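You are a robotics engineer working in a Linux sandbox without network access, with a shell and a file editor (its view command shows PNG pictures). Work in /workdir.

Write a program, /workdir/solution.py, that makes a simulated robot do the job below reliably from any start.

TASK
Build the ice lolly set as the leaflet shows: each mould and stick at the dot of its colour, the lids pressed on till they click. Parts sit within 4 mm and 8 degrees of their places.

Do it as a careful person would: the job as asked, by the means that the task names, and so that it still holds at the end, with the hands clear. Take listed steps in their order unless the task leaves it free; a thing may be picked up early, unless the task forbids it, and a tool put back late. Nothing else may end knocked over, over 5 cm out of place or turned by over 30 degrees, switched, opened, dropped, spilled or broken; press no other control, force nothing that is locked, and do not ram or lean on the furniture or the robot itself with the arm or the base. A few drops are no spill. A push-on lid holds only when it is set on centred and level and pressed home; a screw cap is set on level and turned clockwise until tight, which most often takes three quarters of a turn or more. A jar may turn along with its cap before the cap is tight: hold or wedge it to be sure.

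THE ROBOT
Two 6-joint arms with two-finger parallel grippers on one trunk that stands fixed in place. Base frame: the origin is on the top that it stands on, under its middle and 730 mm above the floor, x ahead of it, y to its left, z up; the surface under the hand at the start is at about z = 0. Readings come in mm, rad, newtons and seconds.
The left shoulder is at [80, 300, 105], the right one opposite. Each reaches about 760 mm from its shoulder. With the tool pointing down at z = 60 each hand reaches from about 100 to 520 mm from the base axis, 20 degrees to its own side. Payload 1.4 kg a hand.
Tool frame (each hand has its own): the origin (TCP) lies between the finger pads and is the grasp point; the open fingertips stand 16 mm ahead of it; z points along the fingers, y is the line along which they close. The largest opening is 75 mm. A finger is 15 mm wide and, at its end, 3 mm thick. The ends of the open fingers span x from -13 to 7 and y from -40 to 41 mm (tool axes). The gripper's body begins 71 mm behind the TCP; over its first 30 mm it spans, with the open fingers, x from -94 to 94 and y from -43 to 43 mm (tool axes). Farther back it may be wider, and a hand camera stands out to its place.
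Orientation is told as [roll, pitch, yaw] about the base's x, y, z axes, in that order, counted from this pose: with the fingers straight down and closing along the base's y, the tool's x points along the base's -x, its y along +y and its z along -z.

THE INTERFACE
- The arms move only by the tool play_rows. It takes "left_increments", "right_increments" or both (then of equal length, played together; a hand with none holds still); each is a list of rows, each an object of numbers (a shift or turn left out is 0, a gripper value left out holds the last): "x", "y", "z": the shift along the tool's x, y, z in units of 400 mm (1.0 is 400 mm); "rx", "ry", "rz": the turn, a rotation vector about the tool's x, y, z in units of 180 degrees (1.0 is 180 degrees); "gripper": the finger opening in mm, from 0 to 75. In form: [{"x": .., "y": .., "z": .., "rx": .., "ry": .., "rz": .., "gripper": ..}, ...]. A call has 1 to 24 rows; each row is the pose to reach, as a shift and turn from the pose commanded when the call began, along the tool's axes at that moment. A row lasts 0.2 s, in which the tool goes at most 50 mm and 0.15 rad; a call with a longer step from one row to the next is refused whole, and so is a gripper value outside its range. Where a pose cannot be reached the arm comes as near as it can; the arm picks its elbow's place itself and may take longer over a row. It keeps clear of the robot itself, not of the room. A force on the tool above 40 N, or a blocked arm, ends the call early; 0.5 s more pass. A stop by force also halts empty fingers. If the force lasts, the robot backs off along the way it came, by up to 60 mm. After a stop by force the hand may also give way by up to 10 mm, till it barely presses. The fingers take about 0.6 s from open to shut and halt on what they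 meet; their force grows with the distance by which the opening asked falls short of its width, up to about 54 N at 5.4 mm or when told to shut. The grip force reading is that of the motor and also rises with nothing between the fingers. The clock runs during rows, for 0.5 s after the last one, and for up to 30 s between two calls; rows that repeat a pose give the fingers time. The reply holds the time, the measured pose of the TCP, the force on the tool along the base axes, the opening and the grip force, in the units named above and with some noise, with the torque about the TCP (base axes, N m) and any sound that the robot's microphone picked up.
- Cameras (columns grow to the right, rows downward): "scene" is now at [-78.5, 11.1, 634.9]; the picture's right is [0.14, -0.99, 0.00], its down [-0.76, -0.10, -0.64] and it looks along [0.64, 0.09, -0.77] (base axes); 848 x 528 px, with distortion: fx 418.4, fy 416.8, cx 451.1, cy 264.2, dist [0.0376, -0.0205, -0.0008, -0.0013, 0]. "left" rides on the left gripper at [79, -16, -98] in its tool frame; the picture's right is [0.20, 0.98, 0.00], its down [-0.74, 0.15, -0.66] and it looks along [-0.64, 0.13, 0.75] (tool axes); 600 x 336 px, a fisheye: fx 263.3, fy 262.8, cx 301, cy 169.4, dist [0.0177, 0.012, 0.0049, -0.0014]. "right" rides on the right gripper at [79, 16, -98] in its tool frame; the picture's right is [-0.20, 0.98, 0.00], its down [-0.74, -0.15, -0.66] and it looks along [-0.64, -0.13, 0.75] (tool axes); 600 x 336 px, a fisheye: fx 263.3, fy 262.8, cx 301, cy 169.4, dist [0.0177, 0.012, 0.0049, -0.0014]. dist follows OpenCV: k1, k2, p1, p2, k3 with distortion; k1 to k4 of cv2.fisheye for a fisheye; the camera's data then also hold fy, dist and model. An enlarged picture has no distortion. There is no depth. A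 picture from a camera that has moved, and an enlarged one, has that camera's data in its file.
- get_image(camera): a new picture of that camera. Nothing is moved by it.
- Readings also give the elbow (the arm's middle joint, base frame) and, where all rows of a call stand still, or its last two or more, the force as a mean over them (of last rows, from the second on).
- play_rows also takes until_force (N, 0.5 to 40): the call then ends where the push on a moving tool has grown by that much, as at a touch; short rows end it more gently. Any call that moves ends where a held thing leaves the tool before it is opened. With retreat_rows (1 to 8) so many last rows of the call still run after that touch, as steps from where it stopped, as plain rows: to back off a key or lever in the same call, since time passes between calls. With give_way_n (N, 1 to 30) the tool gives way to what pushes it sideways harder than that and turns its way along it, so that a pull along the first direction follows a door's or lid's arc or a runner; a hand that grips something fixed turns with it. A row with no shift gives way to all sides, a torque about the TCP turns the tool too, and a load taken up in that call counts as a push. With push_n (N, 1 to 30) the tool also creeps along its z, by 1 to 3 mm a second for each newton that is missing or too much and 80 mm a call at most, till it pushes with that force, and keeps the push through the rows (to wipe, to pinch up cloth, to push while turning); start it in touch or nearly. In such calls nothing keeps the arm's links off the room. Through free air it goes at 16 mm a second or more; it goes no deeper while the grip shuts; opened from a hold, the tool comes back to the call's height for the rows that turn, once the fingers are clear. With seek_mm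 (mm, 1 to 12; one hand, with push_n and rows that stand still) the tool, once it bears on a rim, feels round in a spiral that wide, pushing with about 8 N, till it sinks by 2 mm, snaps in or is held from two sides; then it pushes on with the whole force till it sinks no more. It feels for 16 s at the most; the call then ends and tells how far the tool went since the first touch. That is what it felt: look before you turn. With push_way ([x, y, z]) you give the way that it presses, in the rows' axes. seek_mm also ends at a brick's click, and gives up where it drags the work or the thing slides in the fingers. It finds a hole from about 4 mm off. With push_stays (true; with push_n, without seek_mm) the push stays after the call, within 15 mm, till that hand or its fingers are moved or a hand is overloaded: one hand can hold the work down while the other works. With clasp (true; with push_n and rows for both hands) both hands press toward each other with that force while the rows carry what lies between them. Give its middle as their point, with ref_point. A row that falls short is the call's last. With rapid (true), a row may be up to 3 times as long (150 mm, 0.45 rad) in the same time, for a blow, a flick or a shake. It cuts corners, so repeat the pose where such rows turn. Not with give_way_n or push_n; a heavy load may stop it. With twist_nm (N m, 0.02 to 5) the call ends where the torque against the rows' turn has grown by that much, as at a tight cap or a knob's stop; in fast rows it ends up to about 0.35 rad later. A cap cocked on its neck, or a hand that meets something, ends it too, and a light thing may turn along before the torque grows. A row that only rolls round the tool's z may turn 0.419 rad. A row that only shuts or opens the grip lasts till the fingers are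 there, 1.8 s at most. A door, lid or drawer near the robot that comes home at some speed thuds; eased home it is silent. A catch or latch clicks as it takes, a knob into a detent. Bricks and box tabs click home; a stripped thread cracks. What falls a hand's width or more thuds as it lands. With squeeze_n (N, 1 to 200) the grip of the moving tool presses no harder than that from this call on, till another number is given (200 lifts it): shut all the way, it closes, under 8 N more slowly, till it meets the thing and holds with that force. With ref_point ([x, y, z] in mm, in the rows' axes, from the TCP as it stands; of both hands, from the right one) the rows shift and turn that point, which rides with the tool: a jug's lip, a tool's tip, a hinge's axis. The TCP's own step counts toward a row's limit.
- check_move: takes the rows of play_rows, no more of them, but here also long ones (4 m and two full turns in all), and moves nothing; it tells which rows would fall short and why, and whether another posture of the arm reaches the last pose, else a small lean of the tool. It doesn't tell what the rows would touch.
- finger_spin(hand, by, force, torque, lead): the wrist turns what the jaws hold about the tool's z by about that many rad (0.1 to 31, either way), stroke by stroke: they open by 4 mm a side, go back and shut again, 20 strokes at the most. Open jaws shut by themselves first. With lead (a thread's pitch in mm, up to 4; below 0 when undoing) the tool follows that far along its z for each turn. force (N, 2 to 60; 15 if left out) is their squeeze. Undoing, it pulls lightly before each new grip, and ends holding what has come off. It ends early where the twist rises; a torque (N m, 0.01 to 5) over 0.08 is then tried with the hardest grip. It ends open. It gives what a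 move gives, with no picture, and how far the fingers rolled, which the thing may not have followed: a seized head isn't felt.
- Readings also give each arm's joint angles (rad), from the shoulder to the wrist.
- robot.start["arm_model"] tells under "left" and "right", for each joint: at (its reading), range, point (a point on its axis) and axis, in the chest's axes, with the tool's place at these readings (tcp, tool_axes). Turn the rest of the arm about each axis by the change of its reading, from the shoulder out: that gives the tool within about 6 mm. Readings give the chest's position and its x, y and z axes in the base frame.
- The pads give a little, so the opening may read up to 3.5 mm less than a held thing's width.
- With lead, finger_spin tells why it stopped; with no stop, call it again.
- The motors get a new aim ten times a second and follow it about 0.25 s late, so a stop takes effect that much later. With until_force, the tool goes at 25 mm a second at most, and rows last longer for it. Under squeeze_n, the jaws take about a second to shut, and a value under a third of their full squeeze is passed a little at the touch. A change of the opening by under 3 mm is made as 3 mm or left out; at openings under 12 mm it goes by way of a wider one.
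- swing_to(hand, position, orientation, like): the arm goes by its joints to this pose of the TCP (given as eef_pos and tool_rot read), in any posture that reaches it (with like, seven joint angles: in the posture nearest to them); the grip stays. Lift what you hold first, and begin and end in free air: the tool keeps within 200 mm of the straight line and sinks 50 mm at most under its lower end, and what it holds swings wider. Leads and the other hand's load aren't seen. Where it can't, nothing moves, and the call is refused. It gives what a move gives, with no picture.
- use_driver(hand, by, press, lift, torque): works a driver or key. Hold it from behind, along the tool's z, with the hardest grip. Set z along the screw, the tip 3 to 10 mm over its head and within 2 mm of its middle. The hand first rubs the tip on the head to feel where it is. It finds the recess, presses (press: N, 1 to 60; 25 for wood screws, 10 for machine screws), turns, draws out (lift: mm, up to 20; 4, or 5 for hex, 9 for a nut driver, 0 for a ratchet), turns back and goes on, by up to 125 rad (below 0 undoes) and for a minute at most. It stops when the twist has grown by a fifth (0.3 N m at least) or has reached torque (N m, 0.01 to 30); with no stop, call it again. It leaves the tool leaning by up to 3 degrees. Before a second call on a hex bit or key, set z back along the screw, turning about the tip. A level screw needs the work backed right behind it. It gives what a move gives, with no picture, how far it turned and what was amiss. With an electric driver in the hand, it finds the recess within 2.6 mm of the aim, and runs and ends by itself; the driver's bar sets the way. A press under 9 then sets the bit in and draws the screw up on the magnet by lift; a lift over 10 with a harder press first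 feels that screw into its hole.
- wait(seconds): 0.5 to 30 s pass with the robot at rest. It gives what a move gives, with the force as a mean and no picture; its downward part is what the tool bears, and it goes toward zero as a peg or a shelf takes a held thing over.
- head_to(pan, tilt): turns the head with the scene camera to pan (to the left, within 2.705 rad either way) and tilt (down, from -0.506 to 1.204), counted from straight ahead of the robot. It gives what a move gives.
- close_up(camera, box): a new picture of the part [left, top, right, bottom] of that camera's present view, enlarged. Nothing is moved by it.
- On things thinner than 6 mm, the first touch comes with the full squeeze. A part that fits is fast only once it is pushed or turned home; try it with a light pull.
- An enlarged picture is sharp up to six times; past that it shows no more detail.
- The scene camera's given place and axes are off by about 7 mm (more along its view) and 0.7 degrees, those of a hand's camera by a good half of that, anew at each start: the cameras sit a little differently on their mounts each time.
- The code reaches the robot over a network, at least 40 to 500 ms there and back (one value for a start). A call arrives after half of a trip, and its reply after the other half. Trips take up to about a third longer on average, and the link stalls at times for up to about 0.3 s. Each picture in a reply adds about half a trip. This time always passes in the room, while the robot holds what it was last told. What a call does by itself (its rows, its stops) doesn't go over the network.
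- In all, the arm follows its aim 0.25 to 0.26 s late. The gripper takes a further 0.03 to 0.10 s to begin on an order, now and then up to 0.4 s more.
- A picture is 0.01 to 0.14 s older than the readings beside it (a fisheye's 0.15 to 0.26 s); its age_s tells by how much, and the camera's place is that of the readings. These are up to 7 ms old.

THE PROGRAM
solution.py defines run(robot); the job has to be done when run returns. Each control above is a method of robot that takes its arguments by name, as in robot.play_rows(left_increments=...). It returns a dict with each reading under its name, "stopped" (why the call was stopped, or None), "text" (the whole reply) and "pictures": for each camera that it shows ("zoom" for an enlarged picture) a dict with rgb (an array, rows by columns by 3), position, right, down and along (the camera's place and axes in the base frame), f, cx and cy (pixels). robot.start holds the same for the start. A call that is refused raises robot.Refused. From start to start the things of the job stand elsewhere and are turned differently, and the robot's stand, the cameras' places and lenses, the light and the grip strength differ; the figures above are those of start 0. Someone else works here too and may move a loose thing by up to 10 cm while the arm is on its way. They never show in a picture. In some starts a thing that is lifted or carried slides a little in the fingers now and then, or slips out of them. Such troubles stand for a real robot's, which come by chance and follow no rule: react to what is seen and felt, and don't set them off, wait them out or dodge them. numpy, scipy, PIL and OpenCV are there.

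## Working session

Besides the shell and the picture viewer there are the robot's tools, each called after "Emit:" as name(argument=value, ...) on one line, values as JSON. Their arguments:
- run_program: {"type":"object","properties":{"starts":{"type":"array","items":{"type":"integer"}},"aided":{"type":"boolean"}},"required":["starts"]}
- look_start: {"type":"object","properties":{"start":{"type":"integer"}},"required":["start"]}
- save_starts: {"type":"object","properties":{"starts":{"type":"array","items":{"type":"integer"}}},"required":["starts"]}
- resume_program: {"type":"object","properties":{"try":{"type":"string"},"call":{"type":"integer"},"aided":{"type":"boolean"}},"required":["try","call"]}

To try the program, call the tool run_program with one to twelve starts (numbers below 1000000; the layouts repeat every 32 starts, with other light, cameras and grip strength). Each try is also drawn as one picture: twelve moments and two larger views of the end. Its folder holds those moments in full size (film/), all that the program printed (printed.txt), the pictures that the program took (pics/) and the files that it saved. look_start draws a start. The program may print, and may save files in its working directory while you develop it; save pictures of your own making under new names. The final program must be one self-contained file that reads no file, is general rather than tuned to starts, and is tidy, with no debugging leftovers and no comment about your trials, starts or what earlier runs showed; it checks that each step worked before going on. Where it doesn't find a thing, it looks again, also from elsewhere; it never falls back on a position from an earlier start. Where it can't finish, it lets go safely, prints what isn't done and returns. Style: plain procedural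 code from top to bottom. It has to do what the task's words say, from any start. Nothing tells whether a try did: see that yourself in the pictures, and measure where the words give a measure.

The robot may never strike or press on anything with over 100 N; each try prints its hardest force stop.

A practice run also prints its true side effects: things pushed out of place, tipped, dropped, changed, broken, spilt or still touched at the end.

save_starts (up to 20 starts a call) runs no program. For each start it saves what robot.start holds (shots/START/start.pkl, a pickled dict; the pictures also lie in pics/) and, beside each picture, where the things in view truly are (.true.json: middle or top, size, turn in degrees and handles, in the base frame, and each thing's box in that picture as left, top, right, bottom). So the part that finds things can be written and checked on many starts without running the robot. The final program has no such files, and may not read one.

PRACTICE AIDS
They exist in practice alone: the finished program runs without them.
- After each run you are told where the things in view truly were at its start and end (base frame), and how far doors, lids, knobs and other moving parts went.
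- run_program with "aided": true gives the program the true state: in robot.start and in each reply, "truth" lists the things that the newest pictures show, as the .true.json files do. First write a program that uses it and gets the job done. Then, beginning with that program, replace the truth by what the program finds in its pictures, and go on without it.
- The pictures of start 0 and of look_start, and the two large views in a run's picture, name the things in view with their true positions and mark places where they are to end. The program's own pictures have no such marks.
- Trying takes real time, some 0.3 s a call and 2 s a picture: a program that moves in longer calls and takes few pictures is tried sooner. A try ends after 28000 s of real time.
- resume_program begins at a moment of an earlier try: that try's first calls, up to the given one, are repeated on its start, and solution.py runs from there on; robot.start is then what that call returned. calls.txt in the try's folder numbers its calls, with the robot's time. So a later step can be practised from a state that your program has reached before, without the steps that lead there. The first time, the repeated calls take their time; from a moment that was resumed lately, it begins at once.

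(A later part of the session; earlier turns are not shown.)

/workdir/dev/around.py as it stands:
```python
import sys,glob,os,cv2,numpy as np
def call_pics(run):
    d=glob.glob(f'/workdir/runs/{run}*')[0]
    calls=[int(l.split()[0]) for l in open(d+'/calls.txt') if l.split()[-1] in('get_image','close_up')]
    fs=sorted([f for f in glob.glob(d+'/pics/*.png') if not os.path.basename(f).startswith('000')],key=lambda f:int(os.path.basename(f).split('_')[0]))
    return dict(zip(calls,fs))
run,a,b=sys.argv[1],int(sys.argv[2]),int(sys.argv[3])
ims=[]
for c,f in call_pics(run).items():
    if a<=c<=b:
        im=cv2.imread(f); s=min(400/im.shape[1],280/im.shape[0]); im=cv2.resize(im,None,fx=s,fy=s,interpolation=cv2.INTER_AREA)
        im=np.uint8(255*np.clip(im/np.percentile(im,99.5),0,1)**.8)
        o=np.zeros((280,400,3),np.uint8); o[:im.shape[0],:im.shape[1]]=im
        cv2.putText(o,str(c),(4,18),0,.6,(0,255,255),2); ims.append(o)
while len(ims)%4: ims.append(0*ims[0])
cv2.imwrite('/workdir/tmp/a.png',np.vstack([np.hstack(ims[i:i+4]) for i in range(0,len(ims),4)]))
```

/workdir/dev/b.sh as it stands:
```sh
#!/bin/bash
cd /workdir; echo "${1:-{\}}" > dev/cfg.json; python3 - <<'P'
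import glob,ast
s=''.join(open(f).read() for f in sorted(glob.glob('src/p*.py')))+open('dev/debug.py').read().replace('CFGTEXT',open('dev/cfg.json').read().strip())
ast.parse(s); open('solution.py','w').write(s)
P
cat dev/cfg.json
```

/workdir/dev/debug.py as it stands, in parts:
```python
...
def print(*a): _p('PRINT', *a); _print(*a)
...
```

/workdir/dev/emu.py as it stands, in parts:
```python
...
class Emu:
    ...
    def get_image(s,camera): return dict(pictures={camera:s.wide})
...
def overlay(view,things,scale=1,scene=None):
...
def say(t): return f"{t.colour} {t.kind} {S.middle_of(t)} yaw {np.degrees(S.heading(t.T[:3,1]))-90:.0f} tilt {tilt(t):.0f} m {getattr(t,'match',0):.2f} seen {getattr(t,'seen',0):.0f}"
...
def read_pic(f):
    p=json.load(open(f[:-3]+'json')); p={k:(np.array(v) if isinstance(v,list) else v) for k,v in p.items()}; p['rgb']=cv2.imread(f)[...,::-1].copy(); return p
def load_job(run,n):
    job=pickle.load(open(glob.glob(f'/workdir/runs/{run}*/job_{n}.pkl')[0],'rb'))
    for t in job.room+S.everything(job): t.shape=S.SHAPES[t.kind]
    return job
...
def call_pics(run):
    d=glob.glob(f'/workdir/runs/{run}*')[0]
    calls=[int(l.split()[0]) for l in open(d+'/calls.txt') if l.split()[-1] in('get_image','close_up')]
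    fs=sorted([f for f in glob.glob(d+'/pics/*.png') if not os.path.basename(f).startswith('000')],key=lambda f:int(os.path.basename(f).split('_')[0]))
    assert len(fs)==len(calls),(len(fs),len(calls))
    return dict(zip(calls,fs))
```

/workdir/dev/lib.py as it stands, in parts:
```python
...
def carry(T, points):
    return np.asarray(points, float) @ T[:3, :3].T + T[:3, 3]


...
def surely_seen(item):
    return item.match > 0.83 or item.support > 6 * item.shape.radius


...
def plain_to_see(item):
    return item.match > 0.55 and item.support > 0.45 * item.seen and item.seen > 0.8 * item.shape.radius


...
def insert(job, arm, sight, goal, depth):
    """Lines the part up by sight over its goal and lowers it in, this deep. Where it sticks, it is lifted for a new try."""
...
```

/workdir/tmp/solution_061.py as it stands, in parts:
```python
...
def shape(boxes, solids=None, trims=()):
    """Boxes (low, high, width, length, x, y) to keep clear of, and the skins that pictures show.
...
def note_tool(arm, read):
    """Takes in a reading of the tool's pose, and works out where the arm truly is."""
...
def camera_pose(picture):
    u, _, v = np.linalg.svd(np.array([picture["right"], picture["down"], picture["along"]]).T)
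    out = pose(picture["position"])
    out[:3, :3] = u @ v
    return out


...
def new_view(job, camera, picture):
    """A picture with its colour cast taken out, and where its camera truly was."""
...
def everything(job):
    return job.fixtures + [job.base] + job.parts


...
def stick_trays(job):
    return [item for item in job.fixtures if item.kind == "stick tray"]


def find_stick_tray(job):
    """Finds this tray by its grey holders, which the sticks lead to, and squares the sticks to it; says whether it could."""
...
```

View /workdir/tmp/a.png

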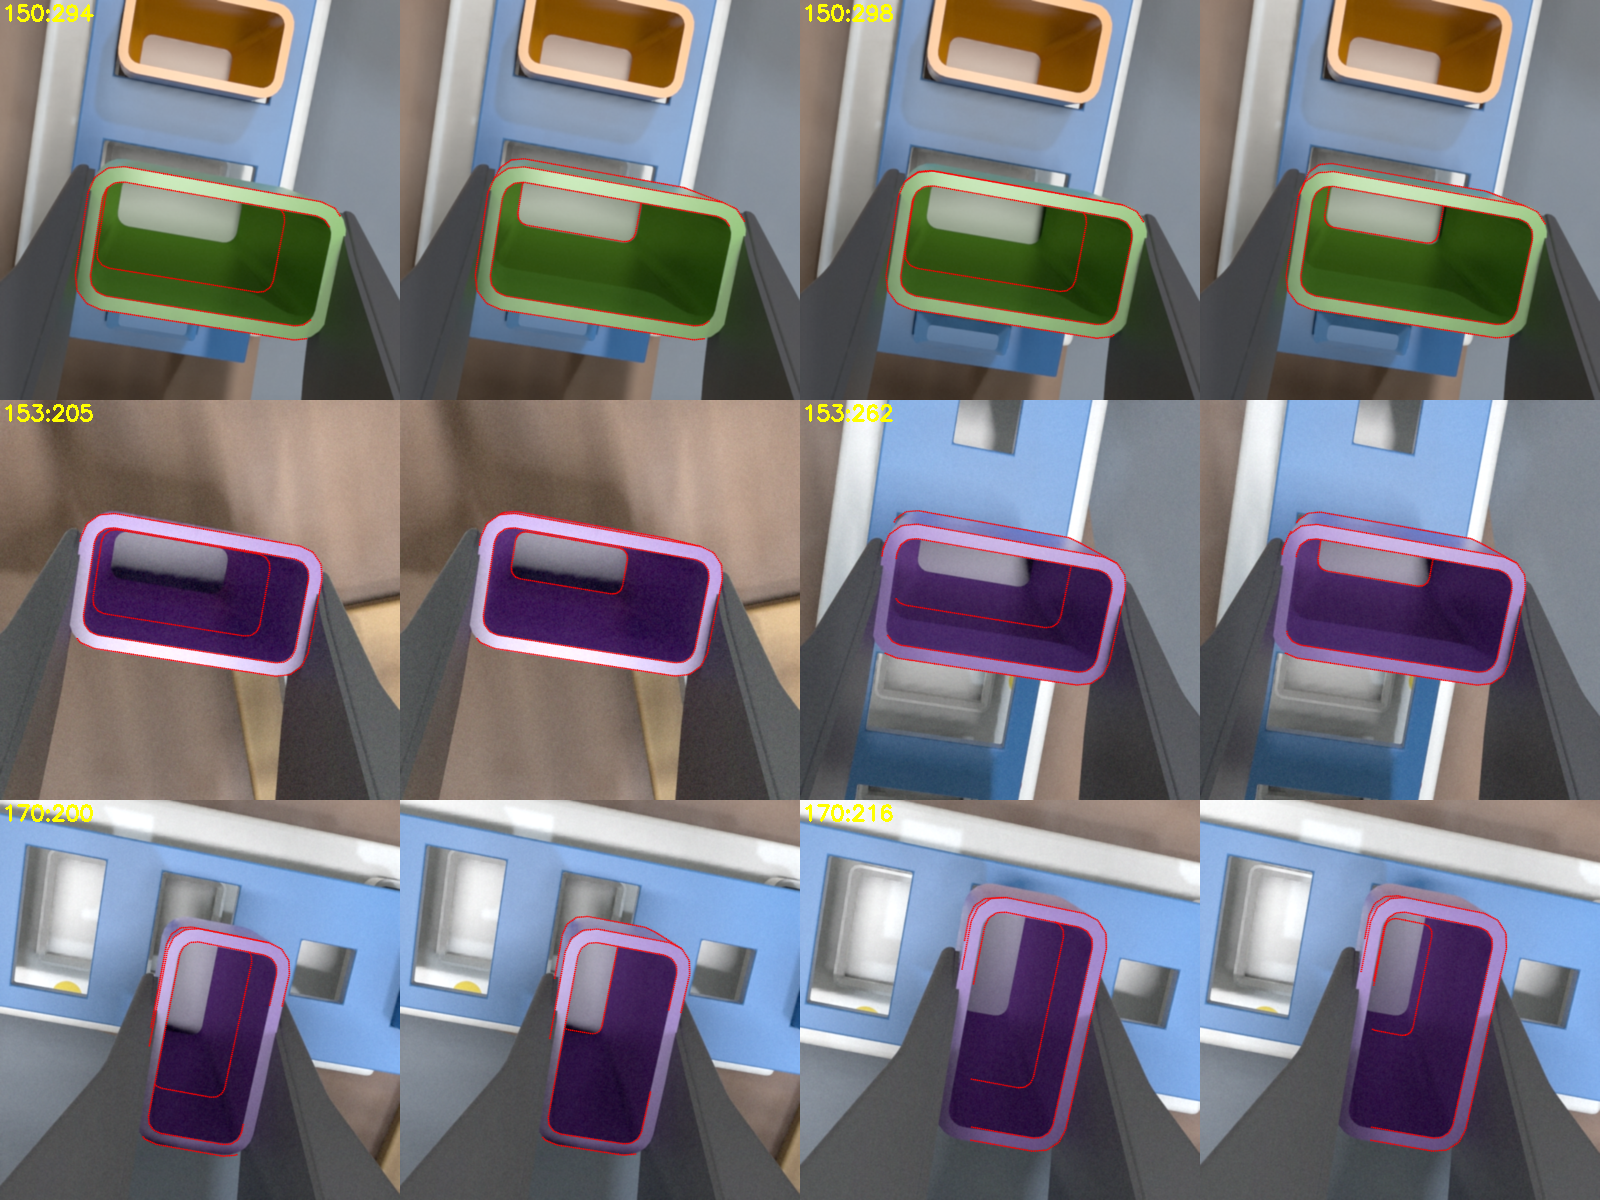

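```bash
cd /workdir; python3 - <<'E'
import sys; sys.path.insert(0,'dev'); from rep import rep
rep('p2',"""                            (40, 17.5, 35.5, 2.8))]),""","""                            (44, 17.5, 35.5, 2.8), (2.2, 12, 29, 2.5))]),""")
E
cat > solution.py <<'E'
def run(robot):
    print(robot.start["text"])
    print(robot.wait(seconds=1)["text"])
    robot.get_image(camera="scene")
    raise SystemError
E
```

```text
(no output)
```

Emit:
resume_program(try="061_start170", call=339)

```text
start 170: the program crashed; ended at 430 s after 2 calls; force stops 0; side effects: lm stick2 is still touched; picture: runs/063_start170/film.png
truly, at the start (base frame, mm): lolly stand base middle [378.0, -4.0, 13.0], turned -83.0 degrees; end frame middle [411.0, -310.0, 43.0], turned 1.0 degrees; end frame middle [476.0, -310.0, 43.0], turned 1.0 degrees; mould deck middle [380.0, -215.0, 24.0], turned 1.0 degrees; lolly mould middle [378.0, 460.0, 38.0], turned 137.0 degrees; lolly stick middle [443.0, 294.0, 58.0], turned 0.0 degrees; lolly mould middle [529.0, 453.0, 11.0], turned 70.0 degrees; lolly stick middle [337.0, 294.0, 58.0], turned 0.0 degrees; lolly mould middle [336.0, 368.0, 47.0], turned 0.0 degrees; lolly stick middle [499.0, 294.0, 58.0], turned 0.0 degrees; lolly mould middle [460.0, 457.0, 38.0], turned -44.0 degrees; lolly stick middle [391.0, 294.0, 58.0], turned 0.0 degrees; lolly mould middle [202.0, 411.0, 38.0], turned -154.0 degrees; lolly stick middle [283.0, 294.0, 58.0], turned 0.0 degrees; lolly filler middle [431.0, -418.0, 32.0], turned -8.0 degrees; drip lid middle [336.0, 216.0, 17.0], turned 0.0 degrees
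truly, at the end (base frame, mm): lolly stand base middle [378.0, -4.0, 13.0], turned -83.0 degrees; end frame middle [393.0, -135.0, 46.0], turned 97.0 degrees; end frame middle [363.0, 128.0, 46.0], turned 97.0 degrees; mould deck middle [378.0, -4.0, 65.0], turned -83.0 degrees; lolly mould middle [367.0, 96.0, 50.0], turned 97.0 degrees; lolly stick middle [443.0, 294.0, 58.0], turned 0.0 degrees; lolly mould middle [529.0, 453.0, 11.0], turned 70.0 degrees; lolly stick middle [336.0, 294.0, 58.0], turned 0.0 degrees; lolly mould middle [376.0, 16.0, 50.0], turned -83.0 degrees; lolly stick middle [499.0, 294.0, 58.0], turned -1.0 degrees; lolly mould middle [380.0, -24.0, 50.0], turned -83.0 degrees; lolly stick middle [390.0, 294.0, 58.0], turned 0.0 degrees; lolly mould middle [385.0, -64.0, 50.0], turned 97.0 degrees; lolly stick middle [282.0, 294.0, 58.0], turned 0.0 degrees; lolly filler middle [431.0, -418.0, 32.0], turned -8.0 degrees; drip lid middle [336.0, 216.0, 17.0], turned 0.0 degrees
t: 427.7
left_eef_pos: [537.0, 431.1, 76.0]
left_tool_rot: [-0.198, -0.609, 1.274]
left_force: [2.1, 2.9, 15.5]
left_moment: [-1.91, 0.61, -0.34]
left_opening: 50.0
left_grip_force: 0.1
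left_joint angles: [-0.197, 0.524, 0.0, 1.422, 0.696, 1.983, 0.908]
left_elbow: [209.0, 330.1, 334.0]
right_eef_pos: [226.7, -298.4, 410.1]
right_tool_rot: [0.026, -1.117, -0.026]
right_force: [0.6, -0.6, -0.5]
right_moment: [0.01, -0.02, 0.05]
right_opening: 26.0
right_grip_force: 0.0
right_joint angles: [0.012, -0.599, 0.0, 1.241, 1.382, 1.578, 0.017]
right_elbow: [-69.1, -302.0, 323.1]
left joints allow a turn about the tool's z of: [2.967, -1.047]
chest position: [-0.0, 0.0, 105.0]
chest axes: [[1.0, 0.0, 0.0003], [0.0, 1.0, 0.0001], [-0.0003, -0.0001, 1.0]]
head pan, tilt: [0.002, 0.901]
t: 429.4
left_eef_pos: [536.9, 431.0, 76.0]
left_tool_rot: [-0.198, -0.609, 1.274]
left_force: [2.8, 1.3, 15.1]
left_mean force: [1.88, 2.24, 15.26]
left_moment: [-1.84, 0.63, -0.26]
left_opening: 50.0
left_grip_force: 0.0
left_joint angles: [-0.197, 0.524, 0.0, 1.422, 0.696, 1.983, 0.908]
left_elbow: [209.0, 330.1, 334.0]
right_eef_pos: [226.7, -298.4, 410.1]
right_tool_rot: [0.026, -1.117, -0.026]
right_force: [-0.5, -0.7, 0.3]
right_mean force: [0.07, -0.22, -0.11]
right_moment: [0.02, -0.03, 0.02]
right_opening: 26.0
right_grip_force: 0.0
right_joint angles: [0.012, -0.599, 0.0, 1.241, 1.382, 1.578, 0.017]
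right_elbow: [-69.1, -302.0, 323.1]
chest position: [-0.0, 0.0, 105.0]
chest axes: [[1.0, 0.0, 0.0002], [0.0, 1.0, 0.0001], [-0.0002, -0.0001, 1.0]]
head pan, tilt: [0.002, 0.901]
Traceback (most recent call last):
  File "solution.py", line 5, in run
    raise SystemError
SystemError
```

```bash
cd /workdir; cp tmp/solution_061.py solution.py; cd dev; cat > g4.py <<'E'
from emu import *
job=load_job('062_start170',536) if glob.glob('/workdir/runs/062_start170/job_536.pkl') else None
P=call_pics('061_start170')
arm=job.arms['left']; S.note_tool(arm,S.camera_pose(read_pic(P[329]))@S.inv(arm.told_mount)); arm.opening=31
job.robot=S.Record(close_up=lambda **k:dict(pictures=dict(zoom=read_pic(P[332]))))
t=S.stick_trays(job)[0]; print(say(t)); [print(say(s)) for s in job.parts if s.kind=='stick']
print(S.find_stick_tray(job))
t=S.stick_trays(job)[0]; print(say(t),t.support,t.shape.radius); [print(say(s)) for s in job.parts if s.kind=='stick']
v=S.new_view(job,'scene',read_pic(P[332]))
cv2.imwrite('/workdir/tmp/a.png',overlay(v,[t]+[s for s in job.parts if s.kind=='stick'],1,S.everything(job)))
E
ls ../runs/062_start170/*.pkl; python3 g4.py
```

```text
../runs/062_start170/job_116.pkl
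../runs/062_start170/job_145.pkl
../runs/062_start170/job_181.pkl
../runs/062_start170/job_383.pkl
../runs/062_start170/job_416.pkl
../runs/062_start170/job_449.pkl
../runs/062_start170/job_487.pkl
../runs/062_start170/job_536.pkl
../runs/062_start170/job_585.pkl
../runs/062_start170/job_80.pkl
../runs/062_start170/looks.pkl
grey stick tray [388.  292.1  22. ] yaw 0 tilt 0 m 0.96 seen 262
purple stick [280.  296.8  58. ] yaw 0 tilt 0 m 0.91 seen 146
yellow stick [388.  297.1  58. ] yaw 0 tilt 0 m 0.96 seen 143
red stick [496.  297.3  58. ] yaw 0 tilt 0 m 0.98 seen 152
orange stick [334.  296.9  58. ] yaw 0 tilt 0 m 0.98 seen 149
green stick [442.  297.2  58. ] yaw 0 tilt 0 m 0.98 seen 143
True
grey stick tray [387.3 283.   22. ] yaw -5 tilt 0 m 0.73 seen 191 132.86260210501595 175.524927004685
purple stick [280.1 296.8  58. ] yaw -5 tilt 0 m 0.91 seen 146
yellow stick [387.7 288.   58. ] yaw -5 tilt 0 m 0.96 seen 143
red stick [495.3 279.2  58. ] yaw -5 tilt 0 m 0.98 seen 152
orange stick [333.9 292.4  58. ] yaw -5 tilt 0 m 0.98 seen 149
green stick [441.5 283.6  58. ] yaw -5 tilt 0 m 0.98 seen 143
```

```bash
cd /workdir/dev; cat > g5.py <<'E'
from emu import *
import re
rows=[]
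for d in sorted(sum([glob.glob(f'/workdir/runs/{r}*') for r in sys.argv[1:]],[])):
    run=os.path.basename(d); P=call_pics(run)
    for f in glob.glob(d+'/job_*.pkl'):
        n=int(f.split('_')[-1][:-4])
        if n+2 not in P or 'zoom' not in P[n+2] or n+3 in P: continue
        job=load_job(run,n)
        if not S.stick_trays(job): continue
        pic=read_pic(P[n+2]); job.robot=S.Record(close_up=lambda **k:dict(pictures=dict(zoom=pic)))
        t0=S.stick_trays(job)[0]; T0=t0.T.copy()
        ok=S.find_stick_tray(job); t=S.stick_trays(job)[0]
        ends=np.array([[-108,0,0],[108,0,0]]); mv=S.norm(S.carry(t.T,ends)-S.carry(T0,ends),axis=1).max()
        rows.append((mv,t.match,t.seen,ok))
        if mv>2: print(run,n,f'moved {mv:.1f} match {t.match:.2f} seen {t.seen:.0f} supp {t.support:.0f} before {t0.match:.2f}/{t0.seen:.0f}',flush=True)
R=np.array(rows,float); print(len(R),R[:,3].mean()); k=R[:,3]>0
print(np.percentile(R[k,1],[1,5,10,25,50])*100,np.percentile(R[k,2],[1,5,10,25,50]))
E
time python3 g5.py 056 059 062
```

```text
528 0.8560606060606061
[92.2 93.6 94.6 95.8 97.2] [ 187.1  302.2  438.8  718.2 1050.2]
real	0m56.704s
user	0m52.305s
sys	0m1.343s
```

```bash
cd /workdir; grep -n "find_stick_tray" src/*.py; python3 - <<'E'
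import sys; sys.path.insert(0,'dev'); from rep import rep
rep('p5','''which the sticks lead to, and squares the sticks to it; says whether it could."""''','''which the sticks lead to, and squares the sticks to it."""''')
rep('p5',"""    if not starts:
        return False
""","""    if not starts:
        return
""")
rep('p5',"""    if plain_to_see(tray) or not before:""","""    if plain_to_see(tray) and surely_seen(tray) or not before:""")
rep('p5',"""HOLDER_PITCH))
    return plain_to_see(tray)
""","""HOLDER_PITCH))
""")
E
python3 dev/around.py 061_start172 618 662
```

```text
src/p5_survey.py:207:def find_stick_tray(job):
src/p5_survey.py:239:    find_stick_tray(job)
src/p8_work.py:458:    find_stick_tray(job)
```

View /workdir/tmp/a.png

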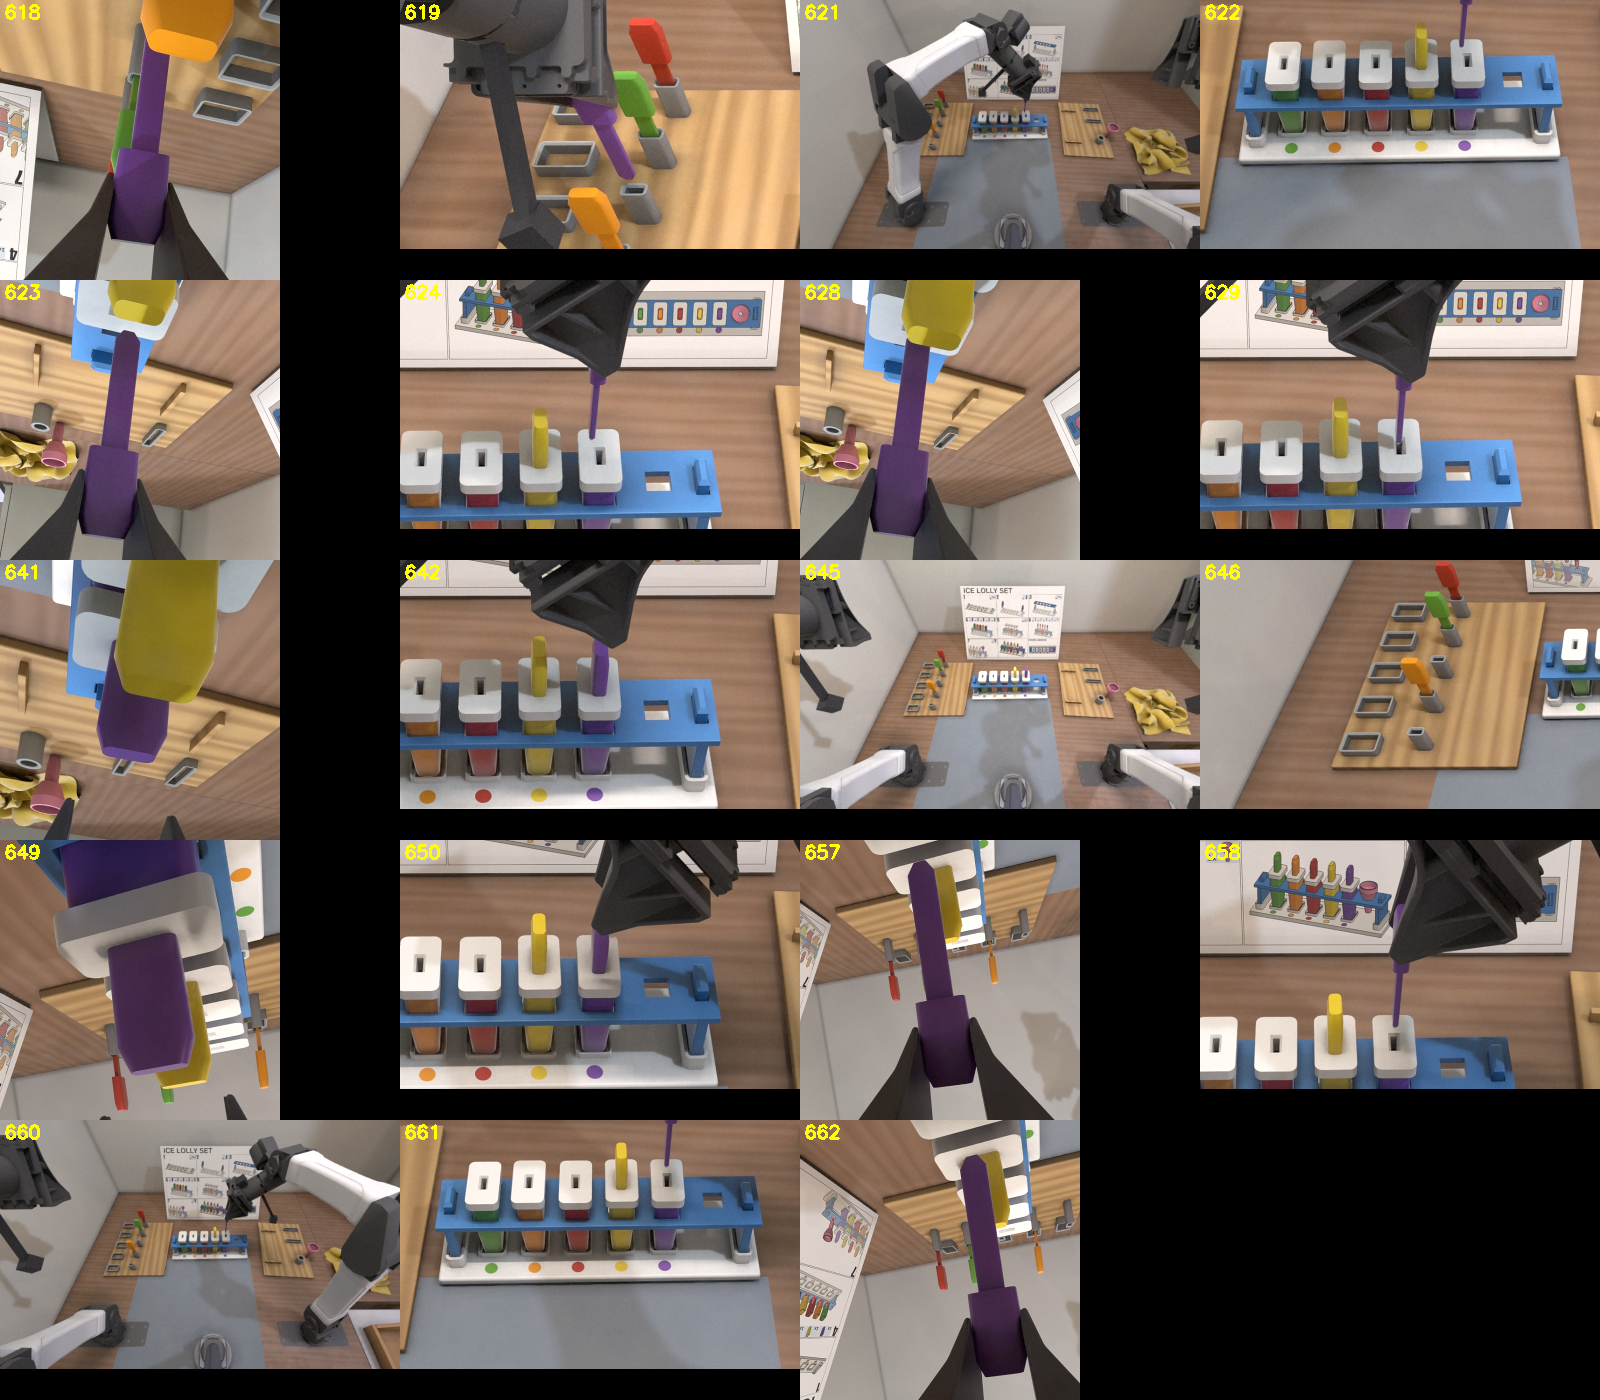

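```bash
cd /workdir; python3 dev/around.py 061_start168 338 366; cp tmp/a.png tmp/b.png; python3 dev/around.py 061_start173 310 352; sed -n 336,368p runs/061_start168/calls.txt | cut -d' ' -f1,2,4 | tr '\n' ';'
```

```text
336 409.4 get_image;337 409.6 close_up;338 416.6 play_rows;339 422.6 play_rows;340 424.6 play_rows;341 425.7 play_rows;342 425.8 close_up;343 426.0 close_up;344 427.1 play_rows;345 427.9 play_rows;346 428.8 play_rows;347 430.0 play_rows;348 430.9 play_rows;349 431.7 play_rows;350 432.5 play_rows;351 434.2 wait;352 435.6 play_rows;353 440.5 play_rows;354 440.6 get_image;355 440.8 close_up;356 449.0 play_rows;357 450.8 play_rows;358 451.7 play_rows;359 451.8 close_up;360 452.0 close_up;361 453.1 play_rows;362 454.4 play_rows;363 456.0 play_rows;364 458.0 play_rows;365 458.2 close_up;366 458.4 close_up;367 464.2 play_rows;368 469.7 play_rows;
```

View /workdir/tmp/b.png

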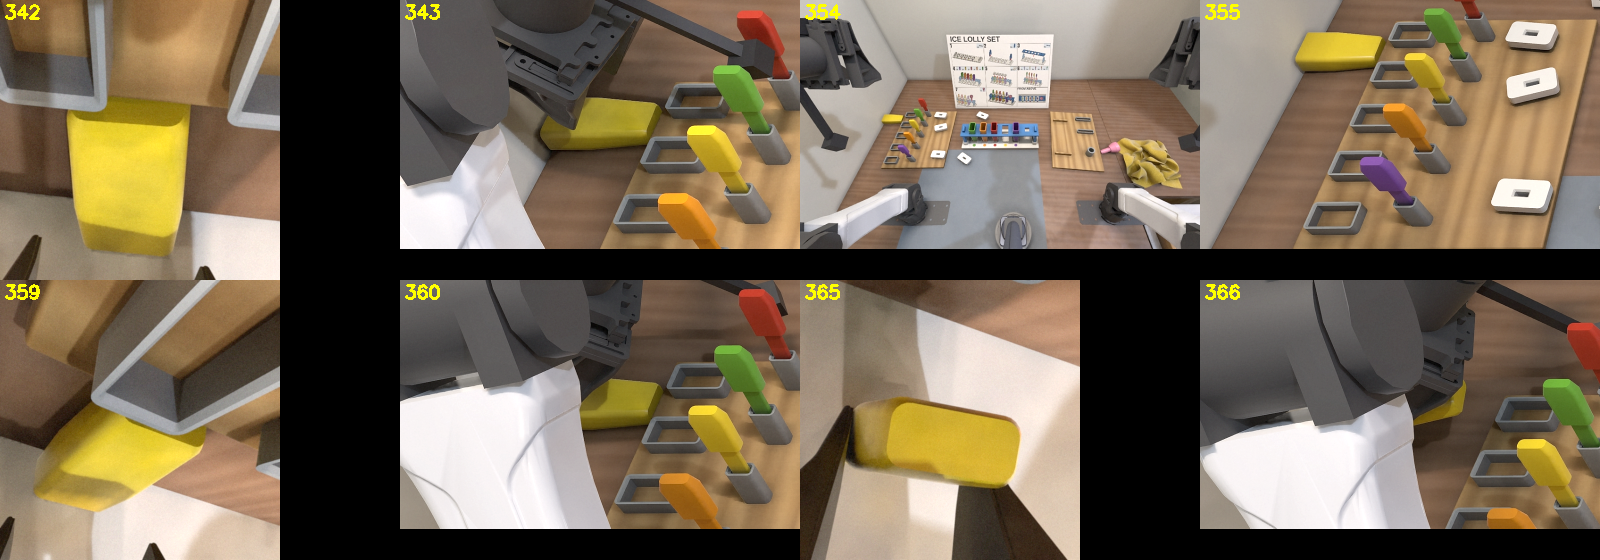

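View /workdir/tmp/a.png

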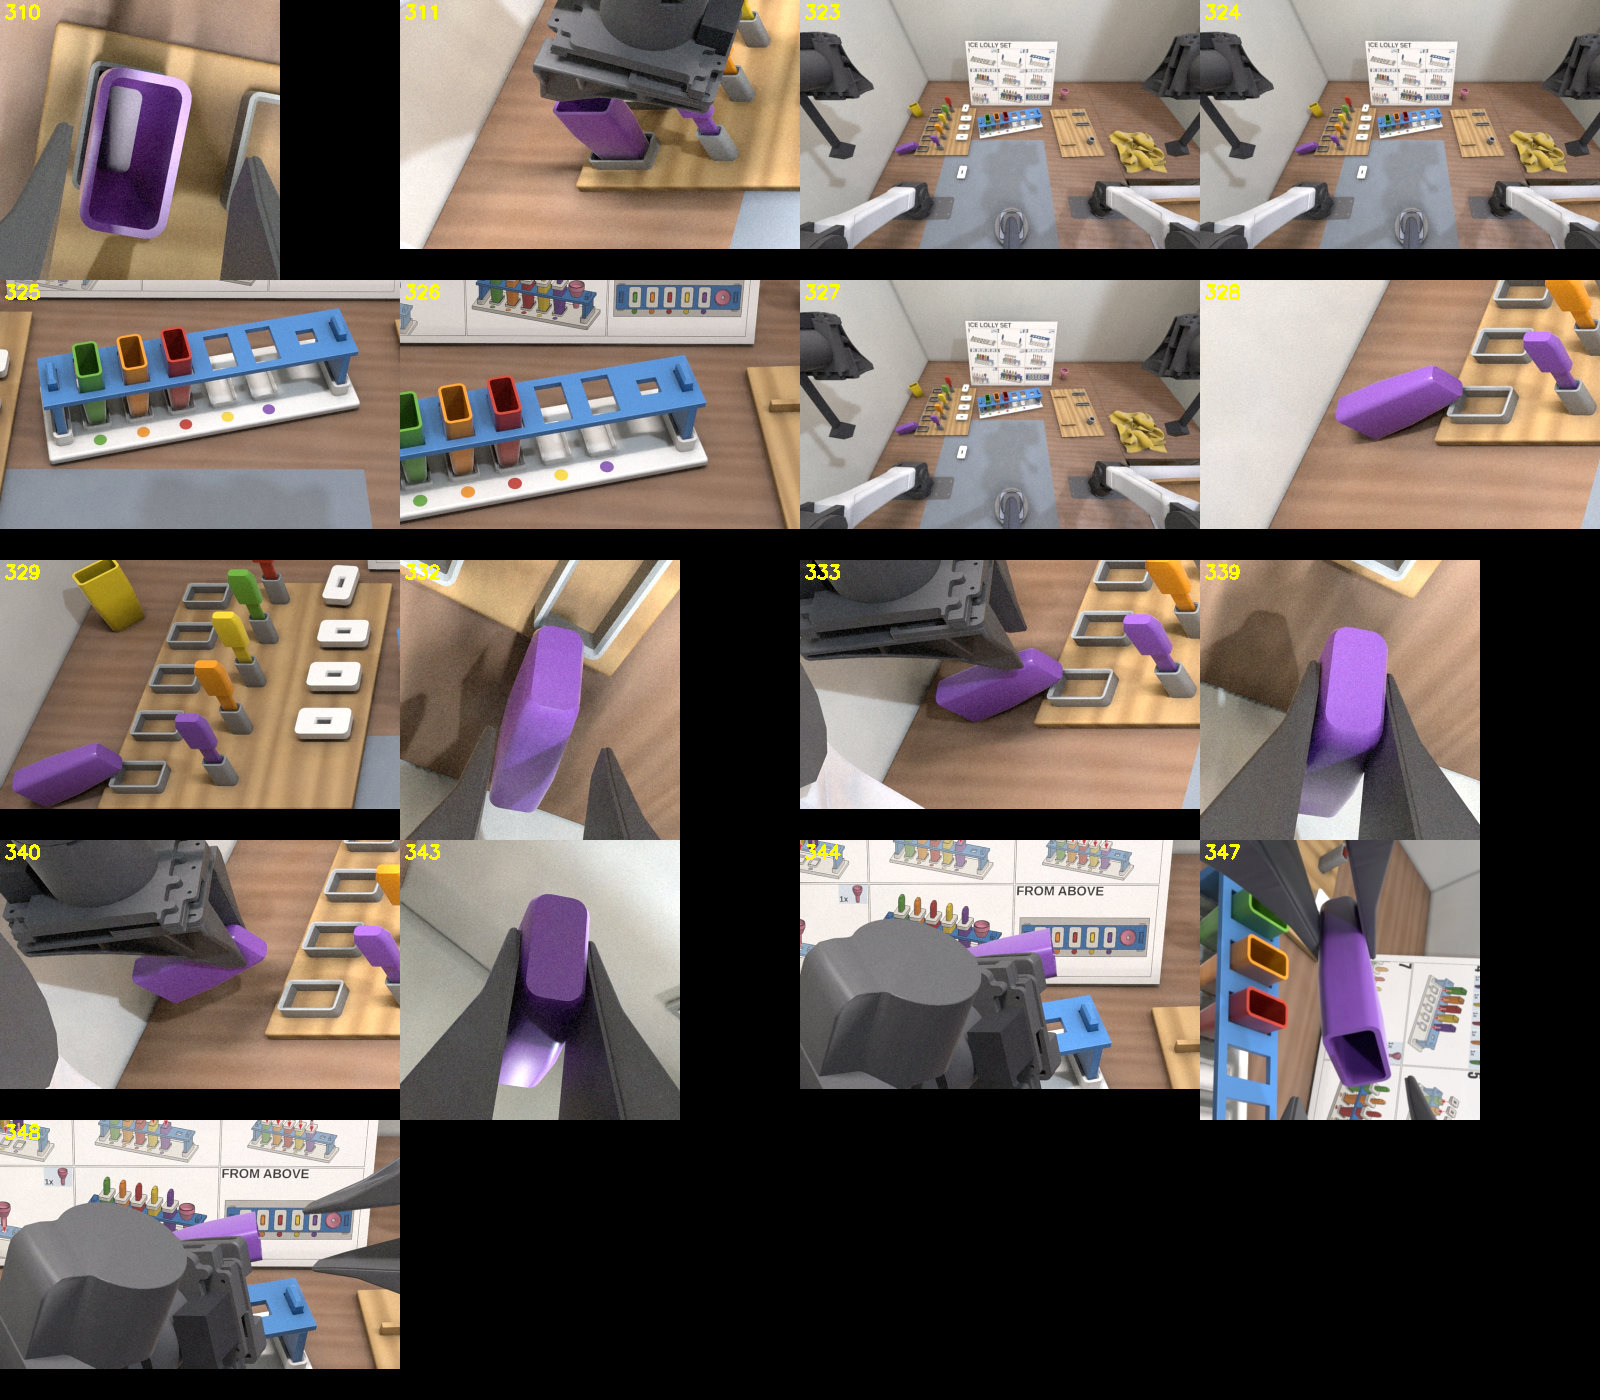

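```bash
cd /workdir; python3 - <<'E'
import sys; sys.path.insert(0,'dev'); from rep import rep
rep('p8',"""        except Stuck as why:
            job.failures += 1""","""        except (Stuck, job.robot.Refused) as why:
            job.failures += 1""")
rep('p8',"""            except Stuck as why:
                print("The hands""","""            except (Stuck, job.robot.Refused) as why:
                print("The hands""")
rep('p8',"""    except Stuck as why:
        print("Giving up:", why)""","""    except (Stuck, robot.Refused) as why:
        print("Giving up:", why)""")
E
dev/b.sh '{"keep":1}'; df -h /workdir | tail -1; du -sh runs
```

```text
{"keep":1}
/dev/vda        252G   31G   51G  38% /
29G	runs
```

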